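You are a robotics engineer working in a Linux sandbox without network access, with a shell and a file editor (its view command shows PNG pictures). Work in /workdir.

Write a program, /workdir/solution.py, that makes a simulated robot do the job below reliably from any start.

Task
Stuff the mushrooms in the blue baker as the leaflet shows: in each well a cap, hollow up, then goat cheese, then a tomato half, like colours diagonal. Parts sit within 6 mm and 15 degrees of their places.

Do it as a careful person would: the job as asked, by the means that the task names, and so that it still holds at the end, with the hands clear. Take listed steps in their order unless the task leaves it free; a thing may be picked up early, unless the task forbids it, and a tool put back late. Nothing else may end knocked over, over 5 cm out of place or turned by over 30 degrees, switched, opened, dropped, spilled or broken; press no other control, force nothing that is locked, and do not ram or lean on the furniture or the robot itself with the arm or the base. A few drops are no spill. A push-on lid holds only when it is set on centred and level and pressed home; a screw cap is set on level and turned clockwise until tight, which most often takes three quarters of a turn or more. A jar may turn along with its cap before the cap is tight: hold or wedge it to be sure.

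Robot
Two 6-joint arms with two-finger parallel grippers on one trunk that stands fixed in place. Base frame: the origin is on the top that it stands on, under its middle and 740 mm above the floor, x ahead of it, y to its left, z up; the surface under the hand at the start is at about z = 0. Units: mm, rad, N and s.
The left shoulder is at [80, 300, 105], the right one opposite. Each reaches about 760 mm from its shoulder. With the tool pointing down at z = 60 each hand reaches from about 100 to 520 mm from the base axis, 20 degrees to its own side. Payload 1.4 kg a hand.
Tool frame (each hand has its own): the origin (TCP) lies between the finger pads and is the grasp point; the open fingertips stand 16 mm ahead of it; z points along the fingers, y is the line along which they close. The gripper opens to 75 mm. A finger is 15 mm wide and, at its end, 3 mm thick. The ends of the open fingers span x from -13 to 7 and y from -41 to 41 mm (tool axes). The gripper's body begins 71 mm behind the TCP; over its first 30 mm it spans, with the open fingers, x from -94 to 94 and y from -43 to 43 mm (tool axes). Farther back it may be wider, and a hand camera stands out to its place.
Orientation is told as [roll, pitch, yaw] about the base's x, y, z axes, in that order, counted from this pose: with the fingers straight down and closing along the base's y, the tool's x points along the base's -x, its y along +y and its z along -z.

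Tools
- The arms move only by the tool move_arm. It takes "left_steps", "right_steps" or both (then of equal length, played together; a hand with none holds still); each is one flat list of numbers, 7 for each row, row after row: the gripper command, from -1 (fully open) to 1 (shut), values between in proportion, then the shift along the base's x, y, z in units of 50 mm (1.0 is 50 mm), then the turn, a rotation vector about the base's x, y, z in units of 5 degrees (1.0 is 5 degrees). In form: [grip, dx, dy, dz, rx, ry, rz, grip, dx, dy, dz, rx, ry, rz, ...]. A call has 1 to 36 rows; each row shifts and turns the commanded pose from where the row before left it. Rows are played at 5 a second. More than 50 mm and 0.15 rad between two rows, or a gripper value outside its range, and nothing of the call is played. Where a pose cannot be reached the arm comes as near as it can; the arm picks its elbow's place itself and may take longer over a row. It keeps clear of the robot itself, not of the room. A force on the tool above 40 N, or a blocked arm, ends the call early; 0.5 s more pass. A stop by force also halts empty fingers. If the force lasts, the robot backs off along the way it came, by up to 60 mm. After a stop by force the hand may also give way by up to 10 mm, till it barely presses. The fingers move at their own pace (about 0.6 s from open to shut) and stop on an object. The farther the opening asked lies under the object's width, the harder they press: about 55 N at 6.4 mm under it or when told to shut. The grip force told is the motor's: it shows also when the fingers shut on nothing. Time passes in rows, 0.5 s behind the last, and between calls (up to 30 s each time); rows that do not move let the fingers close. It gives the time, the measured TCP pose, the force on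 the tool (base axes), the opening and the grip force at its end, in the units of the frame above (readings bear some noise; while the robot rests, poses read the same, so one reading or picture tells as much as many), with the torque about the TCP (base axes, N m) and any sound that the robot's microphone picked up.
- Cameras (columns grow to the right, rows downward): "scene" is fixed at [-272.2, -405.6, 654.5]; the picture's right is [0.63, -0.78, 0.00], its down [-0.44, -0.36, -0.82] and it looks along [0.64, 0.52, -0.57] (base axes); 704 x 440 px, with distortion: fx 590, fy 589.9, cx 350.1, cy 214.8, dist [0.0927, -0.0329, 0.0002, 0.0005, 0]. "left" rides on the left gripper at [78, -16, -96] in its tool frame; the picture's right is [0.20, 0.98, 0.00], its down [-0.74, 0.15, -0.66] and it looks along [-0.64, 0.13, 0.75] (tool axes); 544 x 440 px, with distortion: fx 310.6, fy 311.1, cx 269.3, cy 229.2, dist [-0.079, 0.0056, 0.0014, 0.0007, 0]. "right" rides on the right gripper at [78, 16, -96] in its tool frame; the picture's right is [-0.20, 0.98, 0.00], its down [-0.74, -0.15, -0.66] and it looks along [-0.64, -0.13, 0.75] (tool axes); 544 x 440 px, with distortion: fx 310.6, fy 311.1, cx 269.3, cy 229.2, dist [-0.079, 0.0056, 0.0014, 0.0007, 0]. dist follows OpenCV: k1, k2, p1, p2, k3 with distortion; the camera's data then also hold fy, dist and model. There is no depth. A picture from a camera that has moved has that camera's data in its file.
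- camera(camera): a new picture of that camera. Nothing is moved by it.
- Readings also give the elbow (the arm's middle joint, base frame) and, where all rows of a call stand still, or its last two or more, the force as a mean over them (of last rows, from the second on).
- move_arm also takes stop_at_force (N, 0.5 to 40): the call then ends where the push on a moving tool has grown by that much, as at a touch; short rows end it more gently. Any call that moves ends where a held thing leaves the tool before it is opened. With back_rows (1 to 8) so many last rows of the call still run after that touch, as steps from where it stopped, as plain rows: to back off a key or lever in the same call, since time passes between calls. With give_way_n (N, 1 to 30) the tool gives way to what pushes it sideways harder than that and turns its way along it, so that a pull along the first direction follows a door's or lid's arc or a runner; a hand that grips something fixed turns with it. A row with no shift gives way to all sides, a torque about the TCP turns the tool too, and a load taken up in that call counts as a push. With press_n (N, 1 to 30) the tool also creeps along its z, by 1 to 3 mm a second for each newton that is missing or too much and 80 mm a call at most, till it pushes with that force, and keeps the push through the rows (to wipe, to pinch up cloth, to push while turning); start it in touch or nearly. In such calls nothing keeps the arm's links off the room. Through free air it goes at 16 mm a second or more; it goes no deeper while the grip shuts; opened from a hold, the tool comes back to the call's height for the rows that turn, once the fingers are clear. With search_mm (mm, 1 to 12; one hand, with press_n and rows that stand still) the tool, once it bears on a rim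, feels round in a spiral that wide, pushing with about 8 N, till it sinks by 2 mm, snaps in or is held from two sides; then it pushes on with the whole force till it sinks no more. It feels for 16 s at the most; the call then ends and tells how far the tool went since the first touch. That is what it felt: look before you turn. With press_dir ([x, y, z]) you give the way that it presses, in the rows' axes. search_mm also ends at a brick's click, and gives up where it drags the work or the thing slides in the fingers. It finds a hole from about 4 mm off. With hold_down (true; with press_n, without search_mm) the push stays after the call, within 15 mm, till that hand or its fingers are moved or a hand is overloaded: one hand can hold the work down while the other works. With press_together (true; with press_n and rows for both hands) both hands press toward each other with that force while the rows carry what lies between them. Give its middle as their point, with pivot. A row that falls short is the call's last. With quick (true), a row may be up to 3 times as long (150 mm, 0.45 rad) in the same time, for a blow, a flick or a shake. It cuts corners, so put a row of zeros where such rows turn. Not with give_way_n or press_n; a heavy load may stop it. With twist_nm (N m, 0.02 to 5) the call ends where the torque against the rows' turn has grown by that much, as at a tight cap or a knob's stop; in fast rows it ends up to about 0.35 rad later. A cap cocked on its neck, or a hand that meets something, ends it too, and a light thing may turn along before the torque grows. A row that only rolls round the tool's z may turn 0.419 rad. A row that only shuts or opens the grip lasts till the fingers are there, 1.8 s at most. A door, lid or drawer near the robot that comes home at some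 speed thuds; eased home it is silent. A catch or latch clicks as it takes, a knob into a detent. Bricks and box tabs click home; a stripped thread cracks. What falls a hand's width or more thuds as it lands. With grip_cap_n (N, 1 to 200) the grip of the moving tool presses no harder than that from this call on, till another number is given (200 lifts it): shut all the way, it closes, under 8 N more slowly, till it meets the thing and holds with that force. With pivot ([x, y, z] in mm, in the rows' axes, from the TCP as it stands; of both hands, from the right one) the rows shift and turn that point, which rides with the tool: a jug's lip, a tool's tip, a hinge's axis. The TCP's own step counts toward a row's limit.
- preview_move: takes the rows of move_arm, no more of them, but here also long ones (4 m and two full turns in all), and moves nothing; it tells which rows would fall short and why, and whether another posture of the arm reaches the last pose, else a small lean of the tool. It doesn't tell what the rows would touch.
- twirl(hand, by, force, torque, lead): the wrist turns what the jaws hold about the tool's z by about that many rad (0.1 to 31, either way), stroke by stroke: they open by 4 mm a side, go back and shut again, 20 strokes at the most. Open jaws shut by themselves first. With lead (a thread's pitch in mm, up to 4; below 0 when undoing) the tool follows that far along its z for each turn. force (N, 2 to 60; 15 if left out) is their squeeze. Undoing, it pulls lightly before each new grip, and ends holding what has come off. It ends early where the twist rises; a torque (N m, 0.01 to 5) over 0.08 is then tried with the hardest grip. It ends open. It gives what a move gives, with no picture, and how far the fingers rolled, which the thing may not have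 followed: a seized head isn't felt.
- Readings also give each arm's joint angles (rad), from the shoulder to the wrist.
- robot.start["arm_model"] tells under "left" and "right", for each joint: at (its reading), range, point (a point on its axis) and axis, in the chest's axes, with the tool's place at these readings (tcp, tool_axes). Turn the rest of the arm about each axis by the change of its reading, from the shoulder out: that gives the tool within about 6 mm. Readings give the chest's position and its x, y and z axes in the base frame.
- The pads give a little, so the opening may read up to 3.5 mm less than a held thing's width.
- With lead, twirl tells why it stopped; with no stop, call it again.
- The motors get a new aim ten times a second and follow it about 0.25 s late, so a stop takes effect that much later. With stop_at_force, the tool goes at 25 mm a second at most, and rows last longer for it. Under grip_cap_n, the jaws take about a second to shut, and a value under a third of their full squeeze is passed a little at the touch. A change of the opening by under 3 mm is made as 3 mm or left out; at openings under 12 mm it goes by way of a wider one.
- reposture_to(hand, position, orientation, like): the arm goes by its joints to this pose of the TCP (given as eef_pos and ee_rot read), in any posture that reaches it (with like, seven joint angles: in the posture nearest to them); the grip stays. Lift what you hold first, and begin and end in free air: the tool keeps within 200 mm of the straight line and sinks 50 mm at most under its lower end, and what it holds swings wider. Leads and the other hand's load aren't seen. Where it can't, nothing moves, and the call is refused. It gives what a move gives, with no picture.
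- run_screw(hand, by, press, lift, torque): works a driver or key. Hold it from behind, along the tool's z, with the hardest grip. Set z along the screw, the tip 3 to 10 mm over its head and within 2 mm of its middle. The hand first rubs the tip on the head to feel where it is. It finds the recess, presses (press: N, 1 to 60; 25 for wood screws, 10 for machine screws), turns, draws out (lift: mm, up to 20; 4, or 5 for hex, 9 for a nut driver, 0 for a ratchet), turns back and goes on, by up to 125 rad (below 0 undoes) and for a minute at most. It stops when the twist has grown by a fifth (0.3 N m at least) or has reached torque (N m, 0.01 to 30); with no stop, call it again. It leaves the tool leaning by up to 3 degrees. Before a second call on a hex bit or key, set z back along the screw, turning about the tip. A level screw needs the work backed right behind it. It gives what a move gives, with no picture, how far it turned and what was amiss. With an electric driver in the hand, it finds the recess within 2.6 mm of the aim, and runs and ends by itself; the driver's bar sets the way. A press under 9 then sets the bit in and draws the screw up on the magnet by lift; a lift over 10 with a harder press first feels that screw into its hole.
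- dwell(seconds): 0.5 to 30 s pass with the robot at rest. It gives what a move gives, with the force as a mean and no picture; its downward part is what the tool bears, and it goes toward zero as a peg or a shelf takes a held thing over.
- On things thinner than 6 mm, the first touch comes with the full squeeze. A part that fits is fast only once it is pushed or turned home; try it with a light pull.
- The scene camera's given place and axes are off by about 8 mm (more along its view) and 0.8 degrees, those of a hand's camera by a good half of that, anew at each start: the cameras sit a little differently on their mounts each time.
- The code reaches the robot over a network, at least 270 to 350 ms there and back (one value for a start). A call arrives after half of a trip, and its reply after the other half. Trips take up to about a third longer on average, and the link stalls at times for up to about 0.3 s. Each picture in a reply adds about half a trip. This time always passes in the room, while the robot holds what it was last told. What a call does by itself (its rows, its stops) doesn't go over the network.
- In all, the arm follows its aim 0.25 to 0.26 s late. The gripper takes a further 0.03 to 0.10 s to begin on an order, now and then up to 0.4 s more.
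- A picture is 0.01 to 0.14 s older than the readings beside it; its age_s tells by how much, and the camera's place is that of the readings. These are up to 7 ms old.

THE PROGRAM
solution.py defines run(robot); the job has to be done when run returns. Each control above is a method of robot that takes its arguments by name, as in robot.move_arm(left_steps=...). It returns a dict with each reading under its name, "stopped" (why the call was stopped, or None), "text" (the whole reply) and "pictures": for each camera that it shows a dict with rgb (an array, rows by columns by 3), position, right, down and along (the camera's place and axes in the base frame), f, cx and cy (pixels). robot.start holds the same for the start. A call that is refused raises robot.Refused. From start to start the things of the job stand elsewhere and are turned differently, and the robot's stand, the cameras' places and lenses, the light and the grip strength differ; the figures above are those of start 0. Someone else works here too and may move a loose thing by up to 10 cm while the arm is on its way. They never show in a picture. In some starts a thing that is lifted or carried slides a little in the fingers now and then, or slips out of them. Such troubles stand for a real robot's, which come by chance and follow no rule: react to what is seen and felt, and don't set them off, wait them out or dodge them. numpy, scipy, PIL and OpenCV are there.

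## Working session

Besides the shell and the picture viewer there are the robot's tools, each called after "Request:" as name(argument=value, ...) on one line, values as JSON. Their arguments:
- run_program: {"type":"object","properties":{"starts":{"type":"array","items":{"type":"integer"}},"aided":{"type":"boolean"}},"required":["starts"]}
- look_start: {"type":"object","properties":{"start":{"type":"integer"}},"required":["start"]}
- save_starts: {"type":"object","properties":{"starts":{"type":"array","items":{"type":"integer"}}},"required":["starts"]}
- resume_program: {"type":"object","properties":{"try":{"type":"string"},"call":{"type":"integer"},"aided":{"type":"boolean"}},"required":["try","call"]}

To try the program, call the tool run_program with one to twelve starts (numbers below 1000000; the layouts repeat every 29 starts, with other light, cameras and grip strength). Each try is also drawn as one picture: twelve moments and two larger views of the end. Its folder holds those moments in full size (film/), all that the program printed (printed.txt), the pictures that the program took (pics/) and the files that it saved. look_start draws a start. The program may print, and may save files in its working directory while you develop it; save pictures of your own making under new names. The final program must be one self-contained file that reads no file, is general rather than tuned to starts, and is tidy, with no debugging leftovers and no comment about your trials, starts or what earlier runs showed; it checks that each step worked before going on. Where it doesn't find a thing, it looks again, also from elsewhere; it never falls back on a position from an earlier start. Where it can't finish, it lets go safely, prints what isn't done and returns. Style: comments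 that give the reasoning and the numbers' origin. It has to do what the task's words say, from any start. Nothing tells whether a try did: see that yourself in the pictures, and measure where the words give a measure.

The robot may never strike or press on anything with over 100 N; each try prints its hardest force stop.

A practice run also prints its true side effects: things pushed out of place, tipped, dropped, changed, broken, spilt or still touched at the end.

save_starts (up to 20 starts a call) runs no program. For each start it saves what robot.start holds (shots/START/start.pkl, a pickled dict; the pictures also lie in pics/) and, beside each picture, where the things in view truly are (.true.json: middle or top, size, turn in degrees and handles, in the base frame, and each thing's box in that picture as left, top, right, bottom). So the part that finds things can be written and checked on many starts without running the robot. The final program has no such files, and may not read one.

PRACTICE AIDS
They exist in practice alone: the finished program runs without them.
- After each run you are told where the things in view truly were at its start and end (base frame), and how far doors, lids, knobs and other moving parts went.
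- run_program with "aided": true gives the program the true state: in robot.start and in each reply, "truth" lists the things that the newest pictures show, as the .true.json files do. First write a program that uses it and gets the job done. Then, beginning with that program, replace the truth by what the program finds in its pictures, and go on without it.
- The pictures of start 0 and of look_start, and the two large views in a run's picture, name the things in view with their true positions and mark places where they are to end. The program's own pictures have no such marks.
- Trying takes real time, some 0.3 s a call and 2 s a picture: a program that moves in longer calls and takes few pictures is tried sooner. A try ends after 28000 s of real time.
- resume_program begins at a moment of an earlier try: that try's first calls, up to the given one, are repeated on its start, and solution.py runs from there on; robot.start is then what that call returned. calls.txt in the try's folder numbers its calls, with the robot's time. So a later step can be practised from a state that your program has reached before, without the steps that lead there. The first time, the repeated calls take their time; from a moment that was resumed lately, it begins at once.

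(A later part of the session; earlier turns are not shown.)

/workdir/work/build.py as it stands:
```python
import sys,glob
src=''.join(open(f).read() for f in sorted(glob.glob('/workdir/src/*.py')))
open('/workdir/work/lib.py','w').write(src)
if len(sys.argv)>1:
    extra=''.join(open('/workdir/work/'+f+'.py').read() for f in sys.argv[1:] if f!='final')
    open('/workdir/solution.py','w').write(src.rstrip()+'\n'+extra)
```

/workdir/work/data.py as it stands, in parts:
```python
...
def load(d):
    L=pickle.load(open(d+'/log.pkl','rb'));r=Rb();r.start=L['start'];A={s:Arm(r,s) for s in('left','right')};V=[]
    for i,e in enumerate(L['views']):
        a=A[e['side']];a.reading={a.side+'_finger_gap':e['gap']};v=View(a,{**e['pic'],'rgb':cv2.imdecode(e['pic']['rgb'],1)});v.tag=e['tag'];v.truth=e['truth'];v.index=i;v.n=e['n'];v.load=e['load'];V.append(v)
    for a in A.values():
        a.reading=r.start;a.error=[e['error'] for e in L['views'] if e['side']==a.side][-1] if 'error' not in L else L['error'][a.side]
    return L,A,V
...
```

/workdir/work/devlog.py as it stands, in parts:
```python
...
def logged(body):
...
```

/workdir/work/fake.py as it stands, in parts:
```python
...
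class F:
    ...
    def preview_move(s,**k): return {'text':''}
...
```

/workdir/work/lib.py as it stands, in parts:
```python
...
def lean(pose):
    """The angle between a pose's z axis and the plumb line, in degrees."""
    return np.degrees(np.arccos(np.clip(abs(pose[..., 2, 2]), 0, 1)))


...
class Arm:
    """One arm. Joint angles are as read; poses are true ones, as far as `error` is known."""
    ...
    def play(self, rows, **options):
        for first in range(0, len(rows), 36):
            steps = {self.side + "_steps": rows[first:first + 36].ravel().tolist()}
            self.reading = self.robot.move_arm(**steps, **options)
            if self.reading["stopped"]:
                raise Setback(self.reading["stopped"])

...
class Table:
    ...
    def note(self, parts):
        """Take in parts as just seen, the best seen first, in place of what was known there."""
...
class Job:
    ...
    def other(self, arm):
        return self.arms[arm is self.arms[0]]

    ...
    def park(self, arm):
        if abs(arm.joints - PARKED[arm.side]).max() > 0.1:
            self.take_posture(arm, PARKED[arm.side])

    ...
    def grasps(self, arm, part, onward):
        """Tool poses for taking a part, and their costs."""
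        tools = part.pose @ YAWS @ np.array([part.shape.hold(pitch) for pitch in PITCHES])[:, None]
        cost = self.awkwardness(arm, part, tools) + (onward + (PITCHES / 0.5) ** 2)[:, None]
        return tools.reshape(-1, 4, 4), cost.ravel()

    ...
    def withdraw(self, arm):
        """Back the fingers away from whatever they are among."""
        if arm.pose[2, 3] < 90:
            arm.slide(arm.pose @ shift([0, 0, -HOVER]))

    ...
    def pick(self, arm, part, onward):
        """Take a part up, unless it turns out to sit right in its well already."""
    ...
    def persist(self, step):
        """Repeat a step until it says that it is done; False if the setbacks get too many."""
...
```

```bash
cd /workdir && cat runs/015_start23/notes.txt | grep -v "LOOSE\|fit v" | cut -c1-120
```

```text
rigid 200 
   31.0>24.0: 24.1/0.1 24.1/0.1 t1.2
   31.0>23.5: 23.2/0.1 23.2/0.2 t1.2
   31.2>23.0: 23.2/0.0 23.2/0.6 t1.0
   31.3>22.5: 22.9/3.2 22.8/2.3 t1.2
   30.8>22.0: 22.5/3.3 22.5/3.2 t1.2
   30.4>21.5: 21.8/49.6 21.8/49.9 t1.9
   30.8>21.0: 22.1/6.4 22.1/5.7 t1.3
   31.0>20.5: 22.1/9.7 22.1/10.1 t1.0
   31.0>20.0: 22.1/15.2 22.1/14.4 t1.0
   31.0>19.5: 21.9/19.6 21.9/19.8 t1.4
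   30.9>19.0: 21.9/24.9 21.9/24.9 t1.9
   30.9>18.5: 21.9/29.8 21.9/29.4 t1.5
   30.9>18.0: 21.9/34.6 21.9/34.2 t1.2
   30.9>17.5: 21.9/40.9 21.9/40.3 t1.2
rigid 3 
   30.9>24.0: 24.9/0.2 24.9/0.0 t1.3
   30.9>23.5: 22.1/5.1 22.1/4.9 t1.3
   31.0>23.0: 24.1/0.3 24.0/0.4 t1.2
   31.0>22.5: 22.3/2.0 22.3/1.3 t1.4
   31.3>22.0: 22.1/3.6 22.1/3.8 t1.5
   31.0>21.5: 22.1/4.7 22.1/5.1 t1.4
   31.0>21.0: 22.1/4.9 22.1/4.5 t1.4
   31.0>20.5: 22.1/5.3 22.1/5.4 t2.2
   31.0>20.0: 22.1/5.4 22.1/5.3 t2.3
   31.0>19.5: 22.1/5.2 22.1/5.0 t1.6
   31.0>19.0: 22.1/4.8 22.1/5.4 t1.7
   31.0>18.5: 22.1/4.8 22.1/5.2 t1.7
   31.0>18.0: 22.1/5.2 22.1/4.9 t1.7
   31.0>17.5: 22.6/2.2 22.6/2.1 t1.4
   30.6>0.0: 22.1/7.0 22.1/7.0 t1.6
   31.0>0.0: 22.3/1.6 22.1/4.5 t1.6
   31.0>0.0: 22.1/5.3 22.1/5.0 t1.6
rigid 6 
   31.0>24.0: 24.0/0.1 24.0/0.0 t1.3
   31.0>23.5: 24.0/0.1 24.0/0.2 t1.3
   31.0>23.0: 22.2/1.5 22.2/0.7 t1.2
   31.2>22.5: 22.1/4.4 22.1/3.9 t1.4
   31.0>22.0: 22.1/5.3 22.1/5.0 t1.4
   31.0>21.5: 21.9/49.8 21.9/49.7 t1.8
   30.9>21.0: 22.1/12.0 22.1/4.5 t1.3
   31.0>20.5: 22.1/4.8 22.1/5.1 t1.5
   31.0>20.0: 22.1/4.8 22.1/5.6 t1.4
   31.0>19.5: 22.1/5.1 22.1/4.5 t1.5
   31.0>19.0: 22.1/5.0 22.1/5.0 t1.6
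   31.0>18.5: 22.1/4.8 22.1/4.8 t1.6
   31.0>18.0: 22.1/5.2 22.1/5.2 t1.7
   31.0>17.5: 22.1/4.8 22.1/4.9 t1.6
   31.0>0.0: 22.1/4.8 22.1/4.7 t1.7
   31.0>0.0: 22.1/5.3 22.1/5.0 t1.6
   31.0>0.0: 22.1/4.8 22.1/5.1 t1.6
PICK 202 left cap [246.7 361.6  21.1] lean 1
part 59 200 
   67.0>59.9: 60.0/0.0 60.0/0.0
   67.0>58.9: 58.9/0.1 58.9/0.0
   67.0>57.9: 58.0/0.1 58.0/0.1
   67.0>56.9: 57.1/0.9 57.1/0.2
   67.0>55.9: 54.8/3.5 54.8/4.1
   67.8>59.9: 59.8/0.1 59.8/0.1
   67.8>58.9: 58.8/0.0 58.8/0.1
   67.8>57.9: 57.8/0.1 57.8/0.1
   67.8>56.9: 56.9/0.3 56.9/0.6
Skip()
PICK 241 left cap [342.8 476.8  22.1] lean 3
part 59 4 
   68.0>59.9: 60.9/0.1 60.9/0.0
   68.0>58.9: 58.0/0.7 58.0/0.8
   67.0>57.9: 57.3/1.4 57.4/1.4
   67.3>56.9: 55.9/5.7 55.6/4.2
   67.6>55.9: 56.2/3.1 56.2/3.6
   67.3>59.9: 60.3/0.1 60.3/0.1
   67.3>58.9: 58.5/0.6 58.5/0.8
   67.5>57.9: 57.8/1.0 57.8/0.9
   67.6>56.9: 56.2/6.3 55.8/3.6
Skip()
PICK 283 left cheese [368.8  55.3  21.5] lean 6
part 34 200 
   41.9>34.5: 34.8/0.1 34.8/0.0
   41.9>33.5: 33.8/0.2 33.8/0.0
   41.9>32.5: 32.9/0.0 32.9/0.3
   41.9>31.5: 31.2/10.3 31.2/10.2
   42.1>30.5: 31.3/6.1 31.3/6.7
   42.4>34.5: 34.4/0.1 34.4/0.1
   42.4>33.5: 33.4/0.0 33.4/0.0
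   42.4>32.5: 32.5/0.6 32.5/0.4
   42.4>31.5: 30.4/41.9 30.4/42.0
Skip()
PICK 319 left cheese [303.6  27.9  24.3] lean 9
part 34 4 
   42.0>34.5: 34.9/0.1 34.9/0.1
   42.0>33.5: 32.2/1.2 32.2/1.7
   42.3>32.5: 32.4/0.7 32.4/0.2
   42.4>31.5: 31.3/8.7 31.3/8.6
   42.4>30.5: 31.6/5.6 31.6/6.5
   41.5>34.5: 34.6/0.1 34.6/0.0
   41.5>33.5: 34.6/0.0 34.6/0.0
   41.5>32.5: 32.1/2.6 32.1/2.6
   42.1>31.5: 31.3/9.8 31.3/10.1
Skip()
PICK 356 left red [164.4 167.   13.4] lean 5
part 26 200 
   34.0>26.7: 27.0/0.0 27.0/0.1
   34.0>25.7: 26.1/0.1 26.1/0.7
   34.0>24.7: 24.1/6.9 24.1/6.9
   34.2>23.7: 24.4/5.8 24.4/6.0
   34.4>22.7: 22.9/18.4 23.1/0.1
   34.0>26.7: 27.1/0.1 27.1/0.0
   34.0>25.7: 26.1/0.1 26.1/0.1
   34.0>24.7: 25.1/0.3 25.1/0.0
   34.0>23.7: 24.1/0.1 24.1/0.1
Skip()
PICK 394 left red [181.9 -24.6  15.8] lean 9
part 26 4 
   34.0>26.7: 27.0/0.2 27.0/0.3
   34.0>25.7: 25.1/4.8 25.1/4.7
   34.0>24.7: 25.1/5.2 25.1/5.3
   34.0>23.7: 25.6/2.4 25.6/2.4
   34.6>22.7: 25.3/3.8 25.3/4.3
   34.4>26.7: 25.9/1.7 25.9/1.6
   34.0>25.7: 25.6/3.4 25.6/2.8
   34.6>24.7: 24.3/36.6 24.4/0.0
   34.5>23.7: 24.4/0.1 24.4/0.0
Skip()
```

```bash
cd /workdir
python3 - <<'EOF'
import pickle,numpy as np
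L=pickle.load(open('/workdir/runs/015_start23/log.pkl','rb'))
seen=set()
for n,name,k,o in L['calls']:
    if name not in seen: seen.add(name);print(name,list(o)[:12])
EOF
cat > work/g3.py <<'EOF'
class Skip(Exception): pass
def experiment(robot):
    job = Job(robot); TAG[0] = 'survey'; job.persist(job.get_bearings); T = job.table
    arm = job.arms[0]; job.park(job.other(arm)); plain = Arm.set_opening
    def shut(a, ask, **k):
        try: plain(a, ask, **k)
        except Setback: note('stop')
    def trial(self, opening, **k):
        for cap in (1, 3, 5, 7.5, 10):
            for wide in (38, 39, 40, 42, 44, 46, 48, 51, 54, 57):
                shut(self, 60, grip_cap_n=200); shut(self, wide) if wide < 57 else shut(self, 57); t = self.reading['t']; g = self.gap; out = []
                try: self.play(np.array([[1, 0.004 * (-1) ** wide, 0, 0, 0, 0, 0]]), grip_cap_n=cap)
                except Setback: out.append('stop')
                o = self.reading
                for i in range(4):
                    out.append('%.2f:%.1f/%.1f' % (o['t'] - t, o['left_finger_gap'], o['left_finger_force']))
                    o = robot.preview_move(left_steps=[1, 0, 0, 0, 0, 0, 0])
                    if 'left_finger_gap' not in o: o = robot.dwell(seconds=0.5)
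                note('cap', cap, 'from', g, *out)
        shut(self, 50, grip_cap_n=200); raise Skip
    Arm.set_opening = trial
    opts = sorted(((job.grasps(arm, p, 0)[1].min(), i, p) for i, p in enumerate(T.loose) if p.kind == 'cheese' and lean(p.pose) < 10), key=lambda o: o[:2])
    try: job.pick(arm, opts[0][2], 0)
    except (Skip, Setback) as e: note(repr(e)); job.withdraw(arm)
run = logged(experiment)
EOF
python3 work/build.py devlog g2 g3
```

```text
move_arm ['stopped', 't', 'left_eef_pos', 'left_ee_rot', 'left_ft_force', 'left_torque', 'left_finger_gap', 'left_finger_force', 'left_joint angles', 'left_elbow', 'right_eef_pos', 'right_ee_rot']
camera ['stopped', 'taken']
dwell ['stopped', 't', 'left_eef_pos', 'left_ee_rot', 'left_ft_force', 'left_mean force', 'left_torque', 'left_finger_gap', 'left_finger_force', 'left_joint angles', 'left_elbow', 'right_eef_pos']
```

Request:
run_program(starts=[23], aided=true)

```text
start 23: the program ran to its end; ended at 667 s after 605 calls; force stops 0; side effects: none; picture: runs/016_start23/film.png
truly, at the start (base frame, mm): blue mushroom baker middle [330.0, 180.0, 8.0], turned -90.0 degrees; mushroom cap middle [438.0, 518.0, 12.0], turned 92.0 degrees; goat cheese round middle [369.0, 54.0, 17.0], turned -14.0 degrees; red tomato half middle [183.0, -25.0, 14.0], turned -143.0 degrees; mushroom cap middle [247.0, 361.0, 24.0], turned -154.0 degrees; goat cheese round middle [254.0, -142.0, 10.0], turned -38.0 degrees; yellow tomato half middle [531.0, -135.0, 11.0], turned 105.0 degrees; mushroom cap middle [343.0, 477.0, 24.0], turned -74.0 degrees; goat cheese round middle [423.0, -80.0, 17.0], turned 138.0 degrees; yellow tomato half middle [343.0, -157.0, 11.0], turned 150.0 degrees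; mushroom cap middle [200.0, 244.0, 12.0], turned -3.0 degrees; goat cheese round middle [305.0, 28.0, 17.0], turned 6.0 degrees; red tomato half middle [164.0, 167.0, 11.0], turned 98.0 degrees; yellow probe lead middle [377.0, -289.0, 2.0]; red-tied lamb shank middle [393.0, -387.0, 32.0], turned 0.0 degrees; red probe lead middle [377.0, -209.0, 2.0]
truly, at the end (base frame, mm): blue mushroom baker middle [330.0, 180.0, 8.0], turned -90.0 degrees; mushroom cap middle [438.0, 518.0, 12.0], turned 92.0 degrees; goat cheese round middle [370.0, 53.0, 17.0], turned -18.0 degrees; red tomato half middle [182.0, -25.0, 14.0], turned -142.0 degrees; mushroom cap middle [247.0, 361.0, 24.0], turned -154.0 degrees; goat cheese round middle [254.0, -142.0, 10.0], turned -38.0 degrees; yellow tomato half middle [531.0, -135.0, 11.0], turned 105.0 degrees; mushroom cap middle [343.0, 477.0, 24.0], turned -74.0 degrees; goat cheese round middle [423.0, -80.0, 17.0], turned 138.0 degrees; yellow tomato half middle [343.0, -157.0, 11.0], turned 150.0 degrees; mushroom cap middle [200.0, 244.0, 12.0], turned -3.0 degrees; goat cheese round middle [305.0, 28.0, 17.0], turned 6.0 degrees; red tomato half middle [164.0, 167.0, 11.0], turned 98.0 degrees; slate board middle [335.0, -13.0, 4.0], turned -90.0 degrees; yellow probe middle [247.0, -310.0, 6.0], turned 90.0 degrees; red-tied lamb shank middle [393.0, -387.0, 32.0], turned 0.0 degrees
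cpu 12 views 24
```

```bash
cd /workdir && cat runs/016_start23/notes.txt | grep -v "LOOSE\|fit v" | cut -c1-120
```

```text
PICK 45 left cheese [368.3  53.7  22.2] lean 7
cap 1 from 37.9 1.40:31.6/3.2 3.00:31.6/3.1 4.70:31.6/2.9 6.40:31.6/3.1
cap 1 from 38.5 2.00:31.5/4.8 3.70:31.5/5.1 5.30:31.5/5.1 7.00:31.5/5.3
cap 1 from 39.4 2.20:31.3/5.1 3.80:31.5/4.7 5.60:31.5/5.0 7.20:31.5/5.2
cap 1 from 42.4 2.50:31.5/5.1 4.10:31.5/5.1 5.80:31.5/4.9 7.50:31.5/4.8
cap 1 from 44.5 1.80:31.9/1.5 3.40:31.9/1.3 5.10:31.9/2.2 6.70:31.9/2.1
cap 1 from 45.9 2.50:31.5/4.8 4.10:31.5/5.5 5.80:31.5/5.2 7.40:31.5/4.6
cap 1 from 48.4 2.90:31.5/4.9 4.60:31.5/5.3 6.20:31.5/4.9 7.80:31.5/5.4
cap 1 from 50.5 2.90:31.5/5.1 4.60:31.6/5.1 6.20:31.6/5.1 7.90:31.6/4.7
cap 1 from 53.5 2.40:31.9/2.0 4.00:31.9/2.0 5.70:31.9/2.3 7.30:31.9/1.8
cap 1 from 56.9 2.60:32.2/0.9 4.30:32.2/1.1 5.90:32.2/1.5 7.50:32.2/1.2
cap 3 from 38.2 1.40:31.8/3.1 3.10:31.8/3.6 4.70:31.8/3.1 6.40:31.8/3.0
cap 3 from 38.9 2.10:31.5/5.6 3.80:31.5/5.7 5.50:31.5/5.9 7.20:31.5/5.5
cap 3 from 40.5 1.60:31.9/2.2 3.40:31.9/1.9 5.00:31.9/2.1 6.70:31.9/2.4
cap 3 from 41.9 2.40:31.5/5.6 4.00:31.5/5.9 5.60:31.5/5.3 7.20:31.5/5.3
cap 3 from 44.5 1.70:31.9/2.5 3.40:31.9/2.7 5.00:31.9/2.6 6.60:31.9/2.0
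cap 3 from 45.9 2.70:31.5/5.7 4.30:31.5/5.5 6.00:31.5/5.7 7.60:31.5/5.8
cap 3 from 48.4 2.70:31.3/5.7 4.40:31.3/6.2 6.00:31.3/6.1 7.70:31.3/6.0
cap 3 from 51.4 2.50:31.5/5.1 4.10:31.5/5.4 5.70:31.5/5.2 7.30:31.5/5.4
cap 3 from 54.4 3.10:31.3/6.0 4.70:31.3/5.8 6.40:31.3/6.4 8.10:31.3/6.1
cap 3 from 57.4 3.40:31.3/5.7 5.00:31.3/6.0 6.70:31.3/6.3 8.30:31.3/6.3
cap 5 from 38.4 1.60:31.2/9.4 3.30:31.2/8.6 4.90:31.2/9.0 6.50:31.2/8.8
cap 5 from 39.1 1.60:31.3/6.0 3.30:31.3/6.5 4.90:31.3/5.6 6.60:31.3/6.3
cap 5 from 40.4 2.10:31.3/6.1 3.70:31.3/6.4 5.30:31.3/6.2 6.90:31.3/6.2
cap 5 from 42.4 1.60:31.5/4.9 3.20:31.5/5.1 4.90:31.5/5.3 6.50:31.5/5.1
cap 5 from 44.5 2.60:31.3/6.2 4.20:31.3/6.5 5.80:31.3/6.9 7.40:31.3/6.4
cap 5 from 46.4 2.00:31.5/5.8 3.70:31.5/5.6 5.30:31.5/6.2 7.10:31.5/5.8
cap 5 from 48.4 2.20:31.2/8.5 3.90:31.2/8.5 5.50:31.2/8.4 7.10:31.2/8.7
cap 5 from 51.1 3.10:31.3/6.4 4.80:31.3/5.9 6.40:31.3/5.3 8.00:31.3/6.4
cap 5 from 54.4 3.10:31.3/6.0 4.70:31.3/5.8 6.40:31.3/5.9 8.00:31.3/5.9
cap 5 from 57.4 3.30:31.3/5.5 5.00:31.3/6.2 6.60:31.3/6.2 8.30:31.3/5.9
cap 7.5 from 38.4 1.80:31.2/10.6 3.50:31.2/10.8 5.10:31.2/10.4 6.80:31.2/11.3
cap 7.5 from 39.1 1.60:31.3/6.1 3.30:31.3/6.2 4.90:31.3/6.6 6.50:31.3/6.1
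cap 7.5 from 40.4 1.60:31.2/10.9 3.20:31.2/11.3 4.80:31.2/11.1 6.50:31.2/10.9
cap 7.5 from 42.1 1.90:31.2/9.6 3.50:31.2/9.4 5.20:31.2/9.7 6.80:31.2/10.0
cap 7.5 from 44.2 2.00:31.2/11.5 3.70:31.2/11.8 5.30:31.2/11.5 7.00:31.2/11.2
cap 7.5 from 46.2 2.00:31.3/6.6 3.70:31.3/6.4 5.30:31.3/6.7 7.00:31.3/6.8
cap 7.5 from 48.4 2.30:31.2/8.6 3.80:31.2/8.8 5.50:31.2/9.5 7.10:31.2/9.0
cap 7.5 from 51.1 2.40:31.2/9.3 4.10:31.2/10.0 5.70:31.2/9.6 7.40:31.2/10.2
cap 7.5 from 54.1 2.60:31.2/10.1 4.30:31.2/9.4 5.90:31.2/9.7 7.60:31.2/9.8
cap 7.5 from 57.1 2.80:31.2/9.7 4.40:31.2/10.1 6.00:31.2/9.3 7.70:31.2/9.2
cap 10 from 38.2 1.70:31.2/11.8 3.30:31.2/12.0 5.00:31.2/11.2 6.50:31.2/11.4
cap 10 from 39.1 1.80:31.3/6.3 3.40:31.3/6.0 5.00:31.3/6.2 6.60:31.3/6.6
cap 10 from 40.4 1.70:31.2/11.2 3.40:31.2/11.1 5.00:31.2/10.8 6.60:31.2/10.7
cap 10 from 42.1 2.00:31.3/6.7 3.70:31.3/6.1 5.40:31.3/6.5 7.10:31.3/6.1
cap 10 from 44.4 2.00:31.3/9.5 3.60:31.3/9.5 5.30:31.3/8.9 6.80:31.3/8.8
cap 10 from 46.4 2.00:31.2/10.2 3.60:31.2/10.3 5.30:31.2/10.7 6.90:31.2/10.5
cap 10 from 48.1 2.20:31.2/9.9 3.90:31.2/10.1 5.60:31.2/10.1 7.30:31.2/9.7
cap 10 from 51.1 2.20:31.0/17.7 3.80:31.2/10.2 5.40:31.2/10.3 7.00:31.2/9.9
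cap 10 from 54.1 2.60:31.2/10.4 4.20:31.2/10.0 5.90:31.2/9.7 7.50:31.2/9.7
cap 10 from 57.1 2.70:31.0/17.7 4.30:31.2/10.1 6.00:31.2/10.1 7.70:31.2/10.0
Skip()
```

```bash
cd /workdir && cat > work/g3.py <<'EOF'
class Skip(Exception): pass
def experiment(robot):
    job = Job(robot); TAG[0] = 'survey'; job.persist(job.get_bearings); T = job.table
    plain = Arm.set_opening; mode = [None]
    def shut(a, ask, **k):
        try: plain(a, ask, **k)
        except Setback: note('stop')
    def trial(self, opening, **k):
        cap, ask, rows = mode[0]; out = []; first = None
        for i in range(14):
            shut(self, 33 + (i * 3.7) % 8, grip_cap_n=200) if i else None; t = self.reading['t']; g = self.gap
            try: self.play(np.array([[1 - ask / 37.5, 0.004 * (-1) ** i * (rows == 1), 0, 0, 0, 0, 0]] * rows), grip_cap_n=cap)
            except Setback: out.append('stop')
            a = '%.1f t%.1f %.1f/%.1f' % (g, self.reading['t'] - t, self.gap, self.reading[self.side + '_finger_force'])
            self.reading = robot.dwell(seconds=0.5); out.append(a + ' %.1f' % self.gap); first = first or self.gap
            if self.gap < 23.2: break
        note('tomato', self.side, mode[0], '\n   ' + ' | '.join(out)); shut(self, 40, grip_cap_n=200); raise Skip
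    Arm.set_opening = trial
    parts = [p for p in T.loose if p.kind in ('red', 'yellow')]
    for mode[0], p in zip(((1, 0, 1), (3, 0, 1), (1, 0, 10), (5, 0, 1)), parts):
        arm = min(job.arms, key=lambda a: job.grasps(a, p, 0)[1].min())
        try: job.pick(arm, p, 0)
        except (Skip, Setback) as e: note(repr(e)); job.withdraw(arm)
run = logged(experiment)
EOF
python3 work/build.py devlog g2 g3
```

```text
(no output)
```

Request:
run_program(starts=[28,25], aided=true)

```text
start 28: the program ran to its end; ended at 414 s after 257 calls; force stops 0; side effects: none; picture: runs/017_start28/film.png
truly, at the start (base frame, mm): blue mushroom baker middle [330.0, 80.0, 8.0], turned -90.0 degrees; mushroom cap middle [447.0, 171.0, 12.0], turned -150.0 degrees; goat cheese round middle [298.0, -243.0, 10.0], turned -111.0 degrees; red tomato half middle [251.0, -87.0, 18.0], turned 26.0 degrees; mushroom cap middle [177.0, 329.0, 12.0], turned 112.0 degrees; goat cheese round middle [353.0, -173.0, 17.0], turned 108.0 degrees; yellow tomato half middle [202.0, -94.0, 18.0], turned -4.0 degrees; mushroom cap middle [404.0, 315.0, 24.0], turned -50.0 degrees; goat cheese round middle [474.0, -216.0, 10.0], turned -176.0 degrees; yellow tomato half middle [61.0, -57.0, 11.0], turned 26.0 degrees; mushroom cap middle [200.0, 21.0, 12.0], turned 75.0 degrees; goat cheese round middle [143.0, 119.0, 10.0], turned 64.0 degrees; red tomato half middle [358.0, -60.0, 18.0], turned 82.0 degrees; red probe lead middle [377.0, -309.0, 2.0]; small maple board middle [330.0, 288.0, 6.0], turned -90.0 degrees; yellow probe lead middle [377.0, -389.0, 2.0]
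truly, at the end (base frame, mm): blue mushroom baker middle [330.0, 80.0, 8.0], turned -90.0 degrees; mushroom cap middle [447.0, 171.0, 12.0], turned -150.0 degrees; goat cheese round middle [298.0, -243.0, 10.0], turned -111.0 degrees; red tomato half middle [251.0, -87.0, 18.0], turned 26.0 degrees; mushroom cap middle [177.0, 329.0, 12.0], turned 112.0 degrees; goat cheese round middle [353.0, -173.0, 17.0], turned 108.0 degrees; yellow tomato half middle [203.0, -96.0, 18.0], turned -4.0 degrees; mushroom cap middle [404.0, 315.0, 24.0], turned -50.0 degrees; goat cheese round middle [474.0, -216.0, 10.0], turned -176.0 degrees; yellow tomato half middle [63.0, -54.0, 11.0], turned 21.0 degrees; mushroom cap middle [200.0, 21.0, 12.0], turned 75.0 degrees; goat cheese round middle [143.0, 119.0, 10.0], turned 64.0 degrees; red tomato half middle [359.0, -60.0, 18.0], turned 84.0 degrees; small maple board middle [330.0, 288.0, 6.0], turned -90.0 degrees; slate board middle [335.0, -113.0, 4.0], turned -90.0 degrees; red probe middle [247.0, -330.0, 6.0], turned 90.0 degrees
cpu 11 views 33

start 25: the program ran to its end; ended at 336 s after 213 calls; force stops 0; side effects: none; picture: runs/017_start25/film.png
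truly, at the start (base frame, mm): blue mushroom baker middle [330.0, 180.0, 8.0], turned -90.0 degrees; mushroom cap middle [309.0, 530.0, 12.0], turned 69.0 degrees; goat cheese round middle [282.0, -103.0, 10.0], turned -140.0 degrees; red tomato half middle [457.0, 35.0, 18.0], turned 8.0 degrees; mushroom cap middle [410.0, 284.0, 22.0], turned 135.0 degrees; goat cheese round middle [80.0, 47.0, 10.0], turned -90.0 degrees; yellow tomato half middle [350.0, -113.0, 11.0], turned -103.0 degrees; mushroom cap middle [299.0, 303.0, 24.0], turned 6.0 degrees; goat cheese round middle [372.0, 13.0, 17.0], turned 48.0 degrees; yellow tomato half middle [457.0, -148.0, 11.0], turned 70.0 degrees; mushroom cap middle [165.0, 167.0, 12.0], turned -156.0 degrees; goat cheese round middle [161.0, 306.0, 10.0], turned -124.0 degrees; red tomato half middle [153.0, -65.0, 11.0], turned -109.0 degrees; yellow probe lead middle [377.0, -289.0, 2.0]; red-tied lamb shank middle [393.0, -387.0, 32.0], turned 0.0 degrees; small maple board middle [344.0, 386.0, 6.0], turned -90.0 degrees
truly, at the end (base frame, mm): blue mushroom baker middle [330.0, 180.0, 8.0], turned -90.0 degrees; mushroom cap middle [309.0, 530.0, 12.0], turned 69.0 degrees; red tomato half middle [457.0, 35.0, 18.0], turned 8.0 degrees; mushroom cap middle [410.0, 284.0, 22.0], turned 135.0 degrees; goat cheese round middle [80.0, 47.0, 10.0], turned -90.0 degrees; yellow tomato half middle [350.0, -114.0, 11.0], turned -110.0 degrees; mushroom cap middle [299.0, 303.0, 24.0], turned 6.0 degrees; goat cheese round middle [372.0, 13.0, 17.0], turned 48.0 degrees; yellow tomato half middle [457.0, -147.0, 11.0], turned 72.0 degrees; mushroom cap middle [165.0, 167.0, 12.0], turned -156.0 degrees; goat cheese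 round middle [161.0, 306.0, 10.0], turned -124.0 degrees; red tomato half middle [154.0, -66.0, 11.0], turned -109.0 degrees; slate board middle [340.0, 0.0, 4.0], turned -91.0 degrees; small maple board middle [344.0, 386.0, 6.0], turned -90.0 degrees; leaflet middle [599.0, 180.0, 133.0], turned -90.0 degrees; red probe lead middle [377.0, -209.0, 2.0]
cpu 12 views 33
```

```bash
cd /workdir && for s in 28 25; do cat runs/017_start$s/notes.txt | grep -v "LOOSE\|fit v\|Skip" | cut -c1-520; echo; done
```

```text
PICK 44 right red [354.1 -58.7  15. ] lean 2
tomato right (1, 0, 1) 
   40.0 t2.0 24.8/4.8 24.8 | 36.6 t1.8 24.8/4.9 24.8 | 40.7 t2.1 25.2/2.9 25.2 | 36.3 t2.3 24.4/4.6 24.4 | 40.3 t2.0 24.8/2.6 24.8 | 35.9 t1.9 24.4/4.4 24.4 | 39.6 t2.1 24.8/2.2 24.8 | 34.8 t1.7 25.2/1.4 25.2 | 38.1 t1.8 25.5/0.4 25.5 | 34.4 t1.4 25.5/0.7 25.5 | 37.4 t2.0 24.8/2.4 24.8 | 34.0 t1.6 24.4/3.3 24.4 | 37.7 t1.9 25.2/2.1 25.2 | 32.9 t2.3 22.9/5.7 23.7
PICK 100 right red [247.5 -85.7  15.5] lean 1
tomato right (3, 0, 1) 
   40.0 t2.0 24.8/6.5 24.8 | 36.6 t1.8 24.8/5.6 24.8 | 41.1 t2.0 25.5/3.3 25.5 | 36.6 t1.8 24.8/6.0 24.8 | 40.0 t1.9 25.2/3.6 25.2 | 35.1 t1.7 25.9/3.1 25.9 | 38.9 t1.8 24.4/12.4 24.1 | 35.1 t1.7 23.7/11.9 23.7 | 38.9 t2.1 24.1/6.0 24.1 | 34.0 t1.7 24.4/3.1 24.4 | 38.5 t2.1 23.7/6.2 23.7 | 33.7 t1.7 24.4/3.6 24.4 | 37.4 t1.9 24.8/2.3 24.8 | 32.9 t1.5 24.4/3.4 24.4
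PICK 155 right yellow [197.5 -91.7  11.5] lean 5
tomato right (1, 0, 10) 
   40.0 t3.9 24.8/4.3 24.8 | 36.6 t3.7 24.8/5.1 24.8 | 40.7 t3.9 25.2/2.8 25.2 | 36.3 t3.6 24.8/3.8 24.8 | 40.0 t3.9 24.8/4.5 24.8 | 35.9 t3.5 24.4/5.2 24.4 | 39.6 t3.9 24.4/6.3 24.4 | 34.8 t3.5 25.2/3.2 25.2 | 38.1 t3.7 25.5/2.1 25.5 | 34.4 t3.4 25.2/3.4 25.2 | 38.1 t3.5 26.3/0.7 26.3 | 33.3 t3.3 24.8/4.5 24.8 | 37.7 t3.7 25.5/3.3 25.5 | 33.3 t3.5 24.4/5.9 24.4
PICK 207 right yellow [ 56.  -58.4   9.2] lean 9
tomato right (5, 0, 1) 
   40.0 t2.6 25.2/4.6 25.2 | 37.0 t1.9 24.8/4.9 24.8 | 40.7 t2.1 24.4/7.1 24.4 | 36.3 t1.9 24.8/4.0 24.8 | 40.0 t2.6 24.4/5.8 24.4 | 35.5 t1.9 24.4/6.2 24.4 | 39.2 t2.0 24.8/3.9 24.8 | 34.8 t1.6 24.4/6.7 24.4 | 38.1 t1.8 24.4/5.9 24.4 | 34.4 t2.5 24.1/6.7 24.1 | 38.1 t2.0 24.1/6.0 24.1 | 33.3 t1.5 24.8/3.9 24.8 | 37.7 t1.8 24.1/7.1 24.1 | 32.9 t1.7 24.8/3.8 24.8

PICK 46 right yellow [ 349.2 -111.1    8.5] lean 5
tomato right (1, 0, 1) 
   39.9 t2.0 24.9/5.1 24.9 | 36.9 t1.8 25.5/3.1 25.5 | 40.5 t2.0 25.8/1.8 25.8 | 35.7 t1.6 26.1/1.7 26.1 | 39.9 t2.0 24.9/5.6 24.9 | 36.0 t1.6 26.1/1.3 26.1 | 39.0 t1.8 26.4/0.5 26.4 | 35.4 t1.4 26.4/0.2 26.4 | 38.4 t1.8 25.8/1.5 25.8 | 34.8 t1.4 26.1/1.5 26.1 | 38.1 t1.8 26.1/1.0 26.1 | 33.3 t1.4 24.9/4.2 24.9 | 36.9 t1.8 24.9/4.8 24.9 | 33.0 t1.6 24.9/5.2 24.9
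PICK 97 right red [149.1 -64.3  10.7] lean 4
tomato right (3, 0, 1) 
   39.9 t1.8 25.5/3.4 25.5 | 36.3 t1.8 24.6/5.4 24.6 | 40.5 t2.0 25.2/3.6 25.2 | 36.3 t1.8 24.6/5.5 24.6 | 39.6 t2.0 24.6/5.6 24.6 | 35.7 t1.6 24.0/10.9 24.0 | 39.0 t2.0 24.0/5.3 24.0 | 35.1 t1.5 23.4/10.5 23.7 | 38.7 t2.0 23.7/6.0 23.7 | 34.8 t1.5 23.1/11.1 23.4 | 38.4 t2.0 23.4/6.1 23.4 | 33.6 t1.7 24.0/2.5 24.0 | 37.2 t1.8 24.6/2.1 24.6 | 33.6 t1.6 24.0/3.4 24.0
PICK 148 right yellow [ 455.9 -152.     9.3] lean 8
tomato right (1, 0, 10) 
   39.9 t3.6 25.5/2.6 25.5 | 36.6 t3.4 25.2/4.6 25.2 | 40.2 t3.7 25.5/3.1 25.5 | 35.7 t4.2 23.7/6.2 23.7 | 39.6 t3.8 24.9/1.1 24.9 | 36.0 t3.6 23.7/5.2 23.7 | 38.7 t4.0 23.7/5.1 23.7 | 34.8 t3.4 23.7/4.8 23.7 | 38.7 t3.7 24.3/3.5 24.3 | 34.2 t3.4 24.6/2.0 24.6 | 37.8 t3.6 24.9/1.1 24.9 | 33.9 t3.2 25.2/0.6 25.2 | 36.9 t3.6 25.2/0.7 25.2 | 33.3 t3.4 24.6/2.0 24.6
PICK 199 right red [455.7  38.   11.8] lean 7
Setback("the fingers don't get round the red")
```

```bash
cd /workdir; wc -l src/*; ls runs | tail -5
```

```text
    8 src/00_head.py
   74 src/10_geometry.py
  125 src/20_view.py
  176 src/30_arm.py
  157 src/40_baker.py
   68 src/50_parts.py
  150 src/55_find.py
  108 src/60_room.py
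  143 src/62_table.py
  437 src/70_job.py
 1446 total
014_start32
015_start23
016_start23
017_start25
017_start28
```

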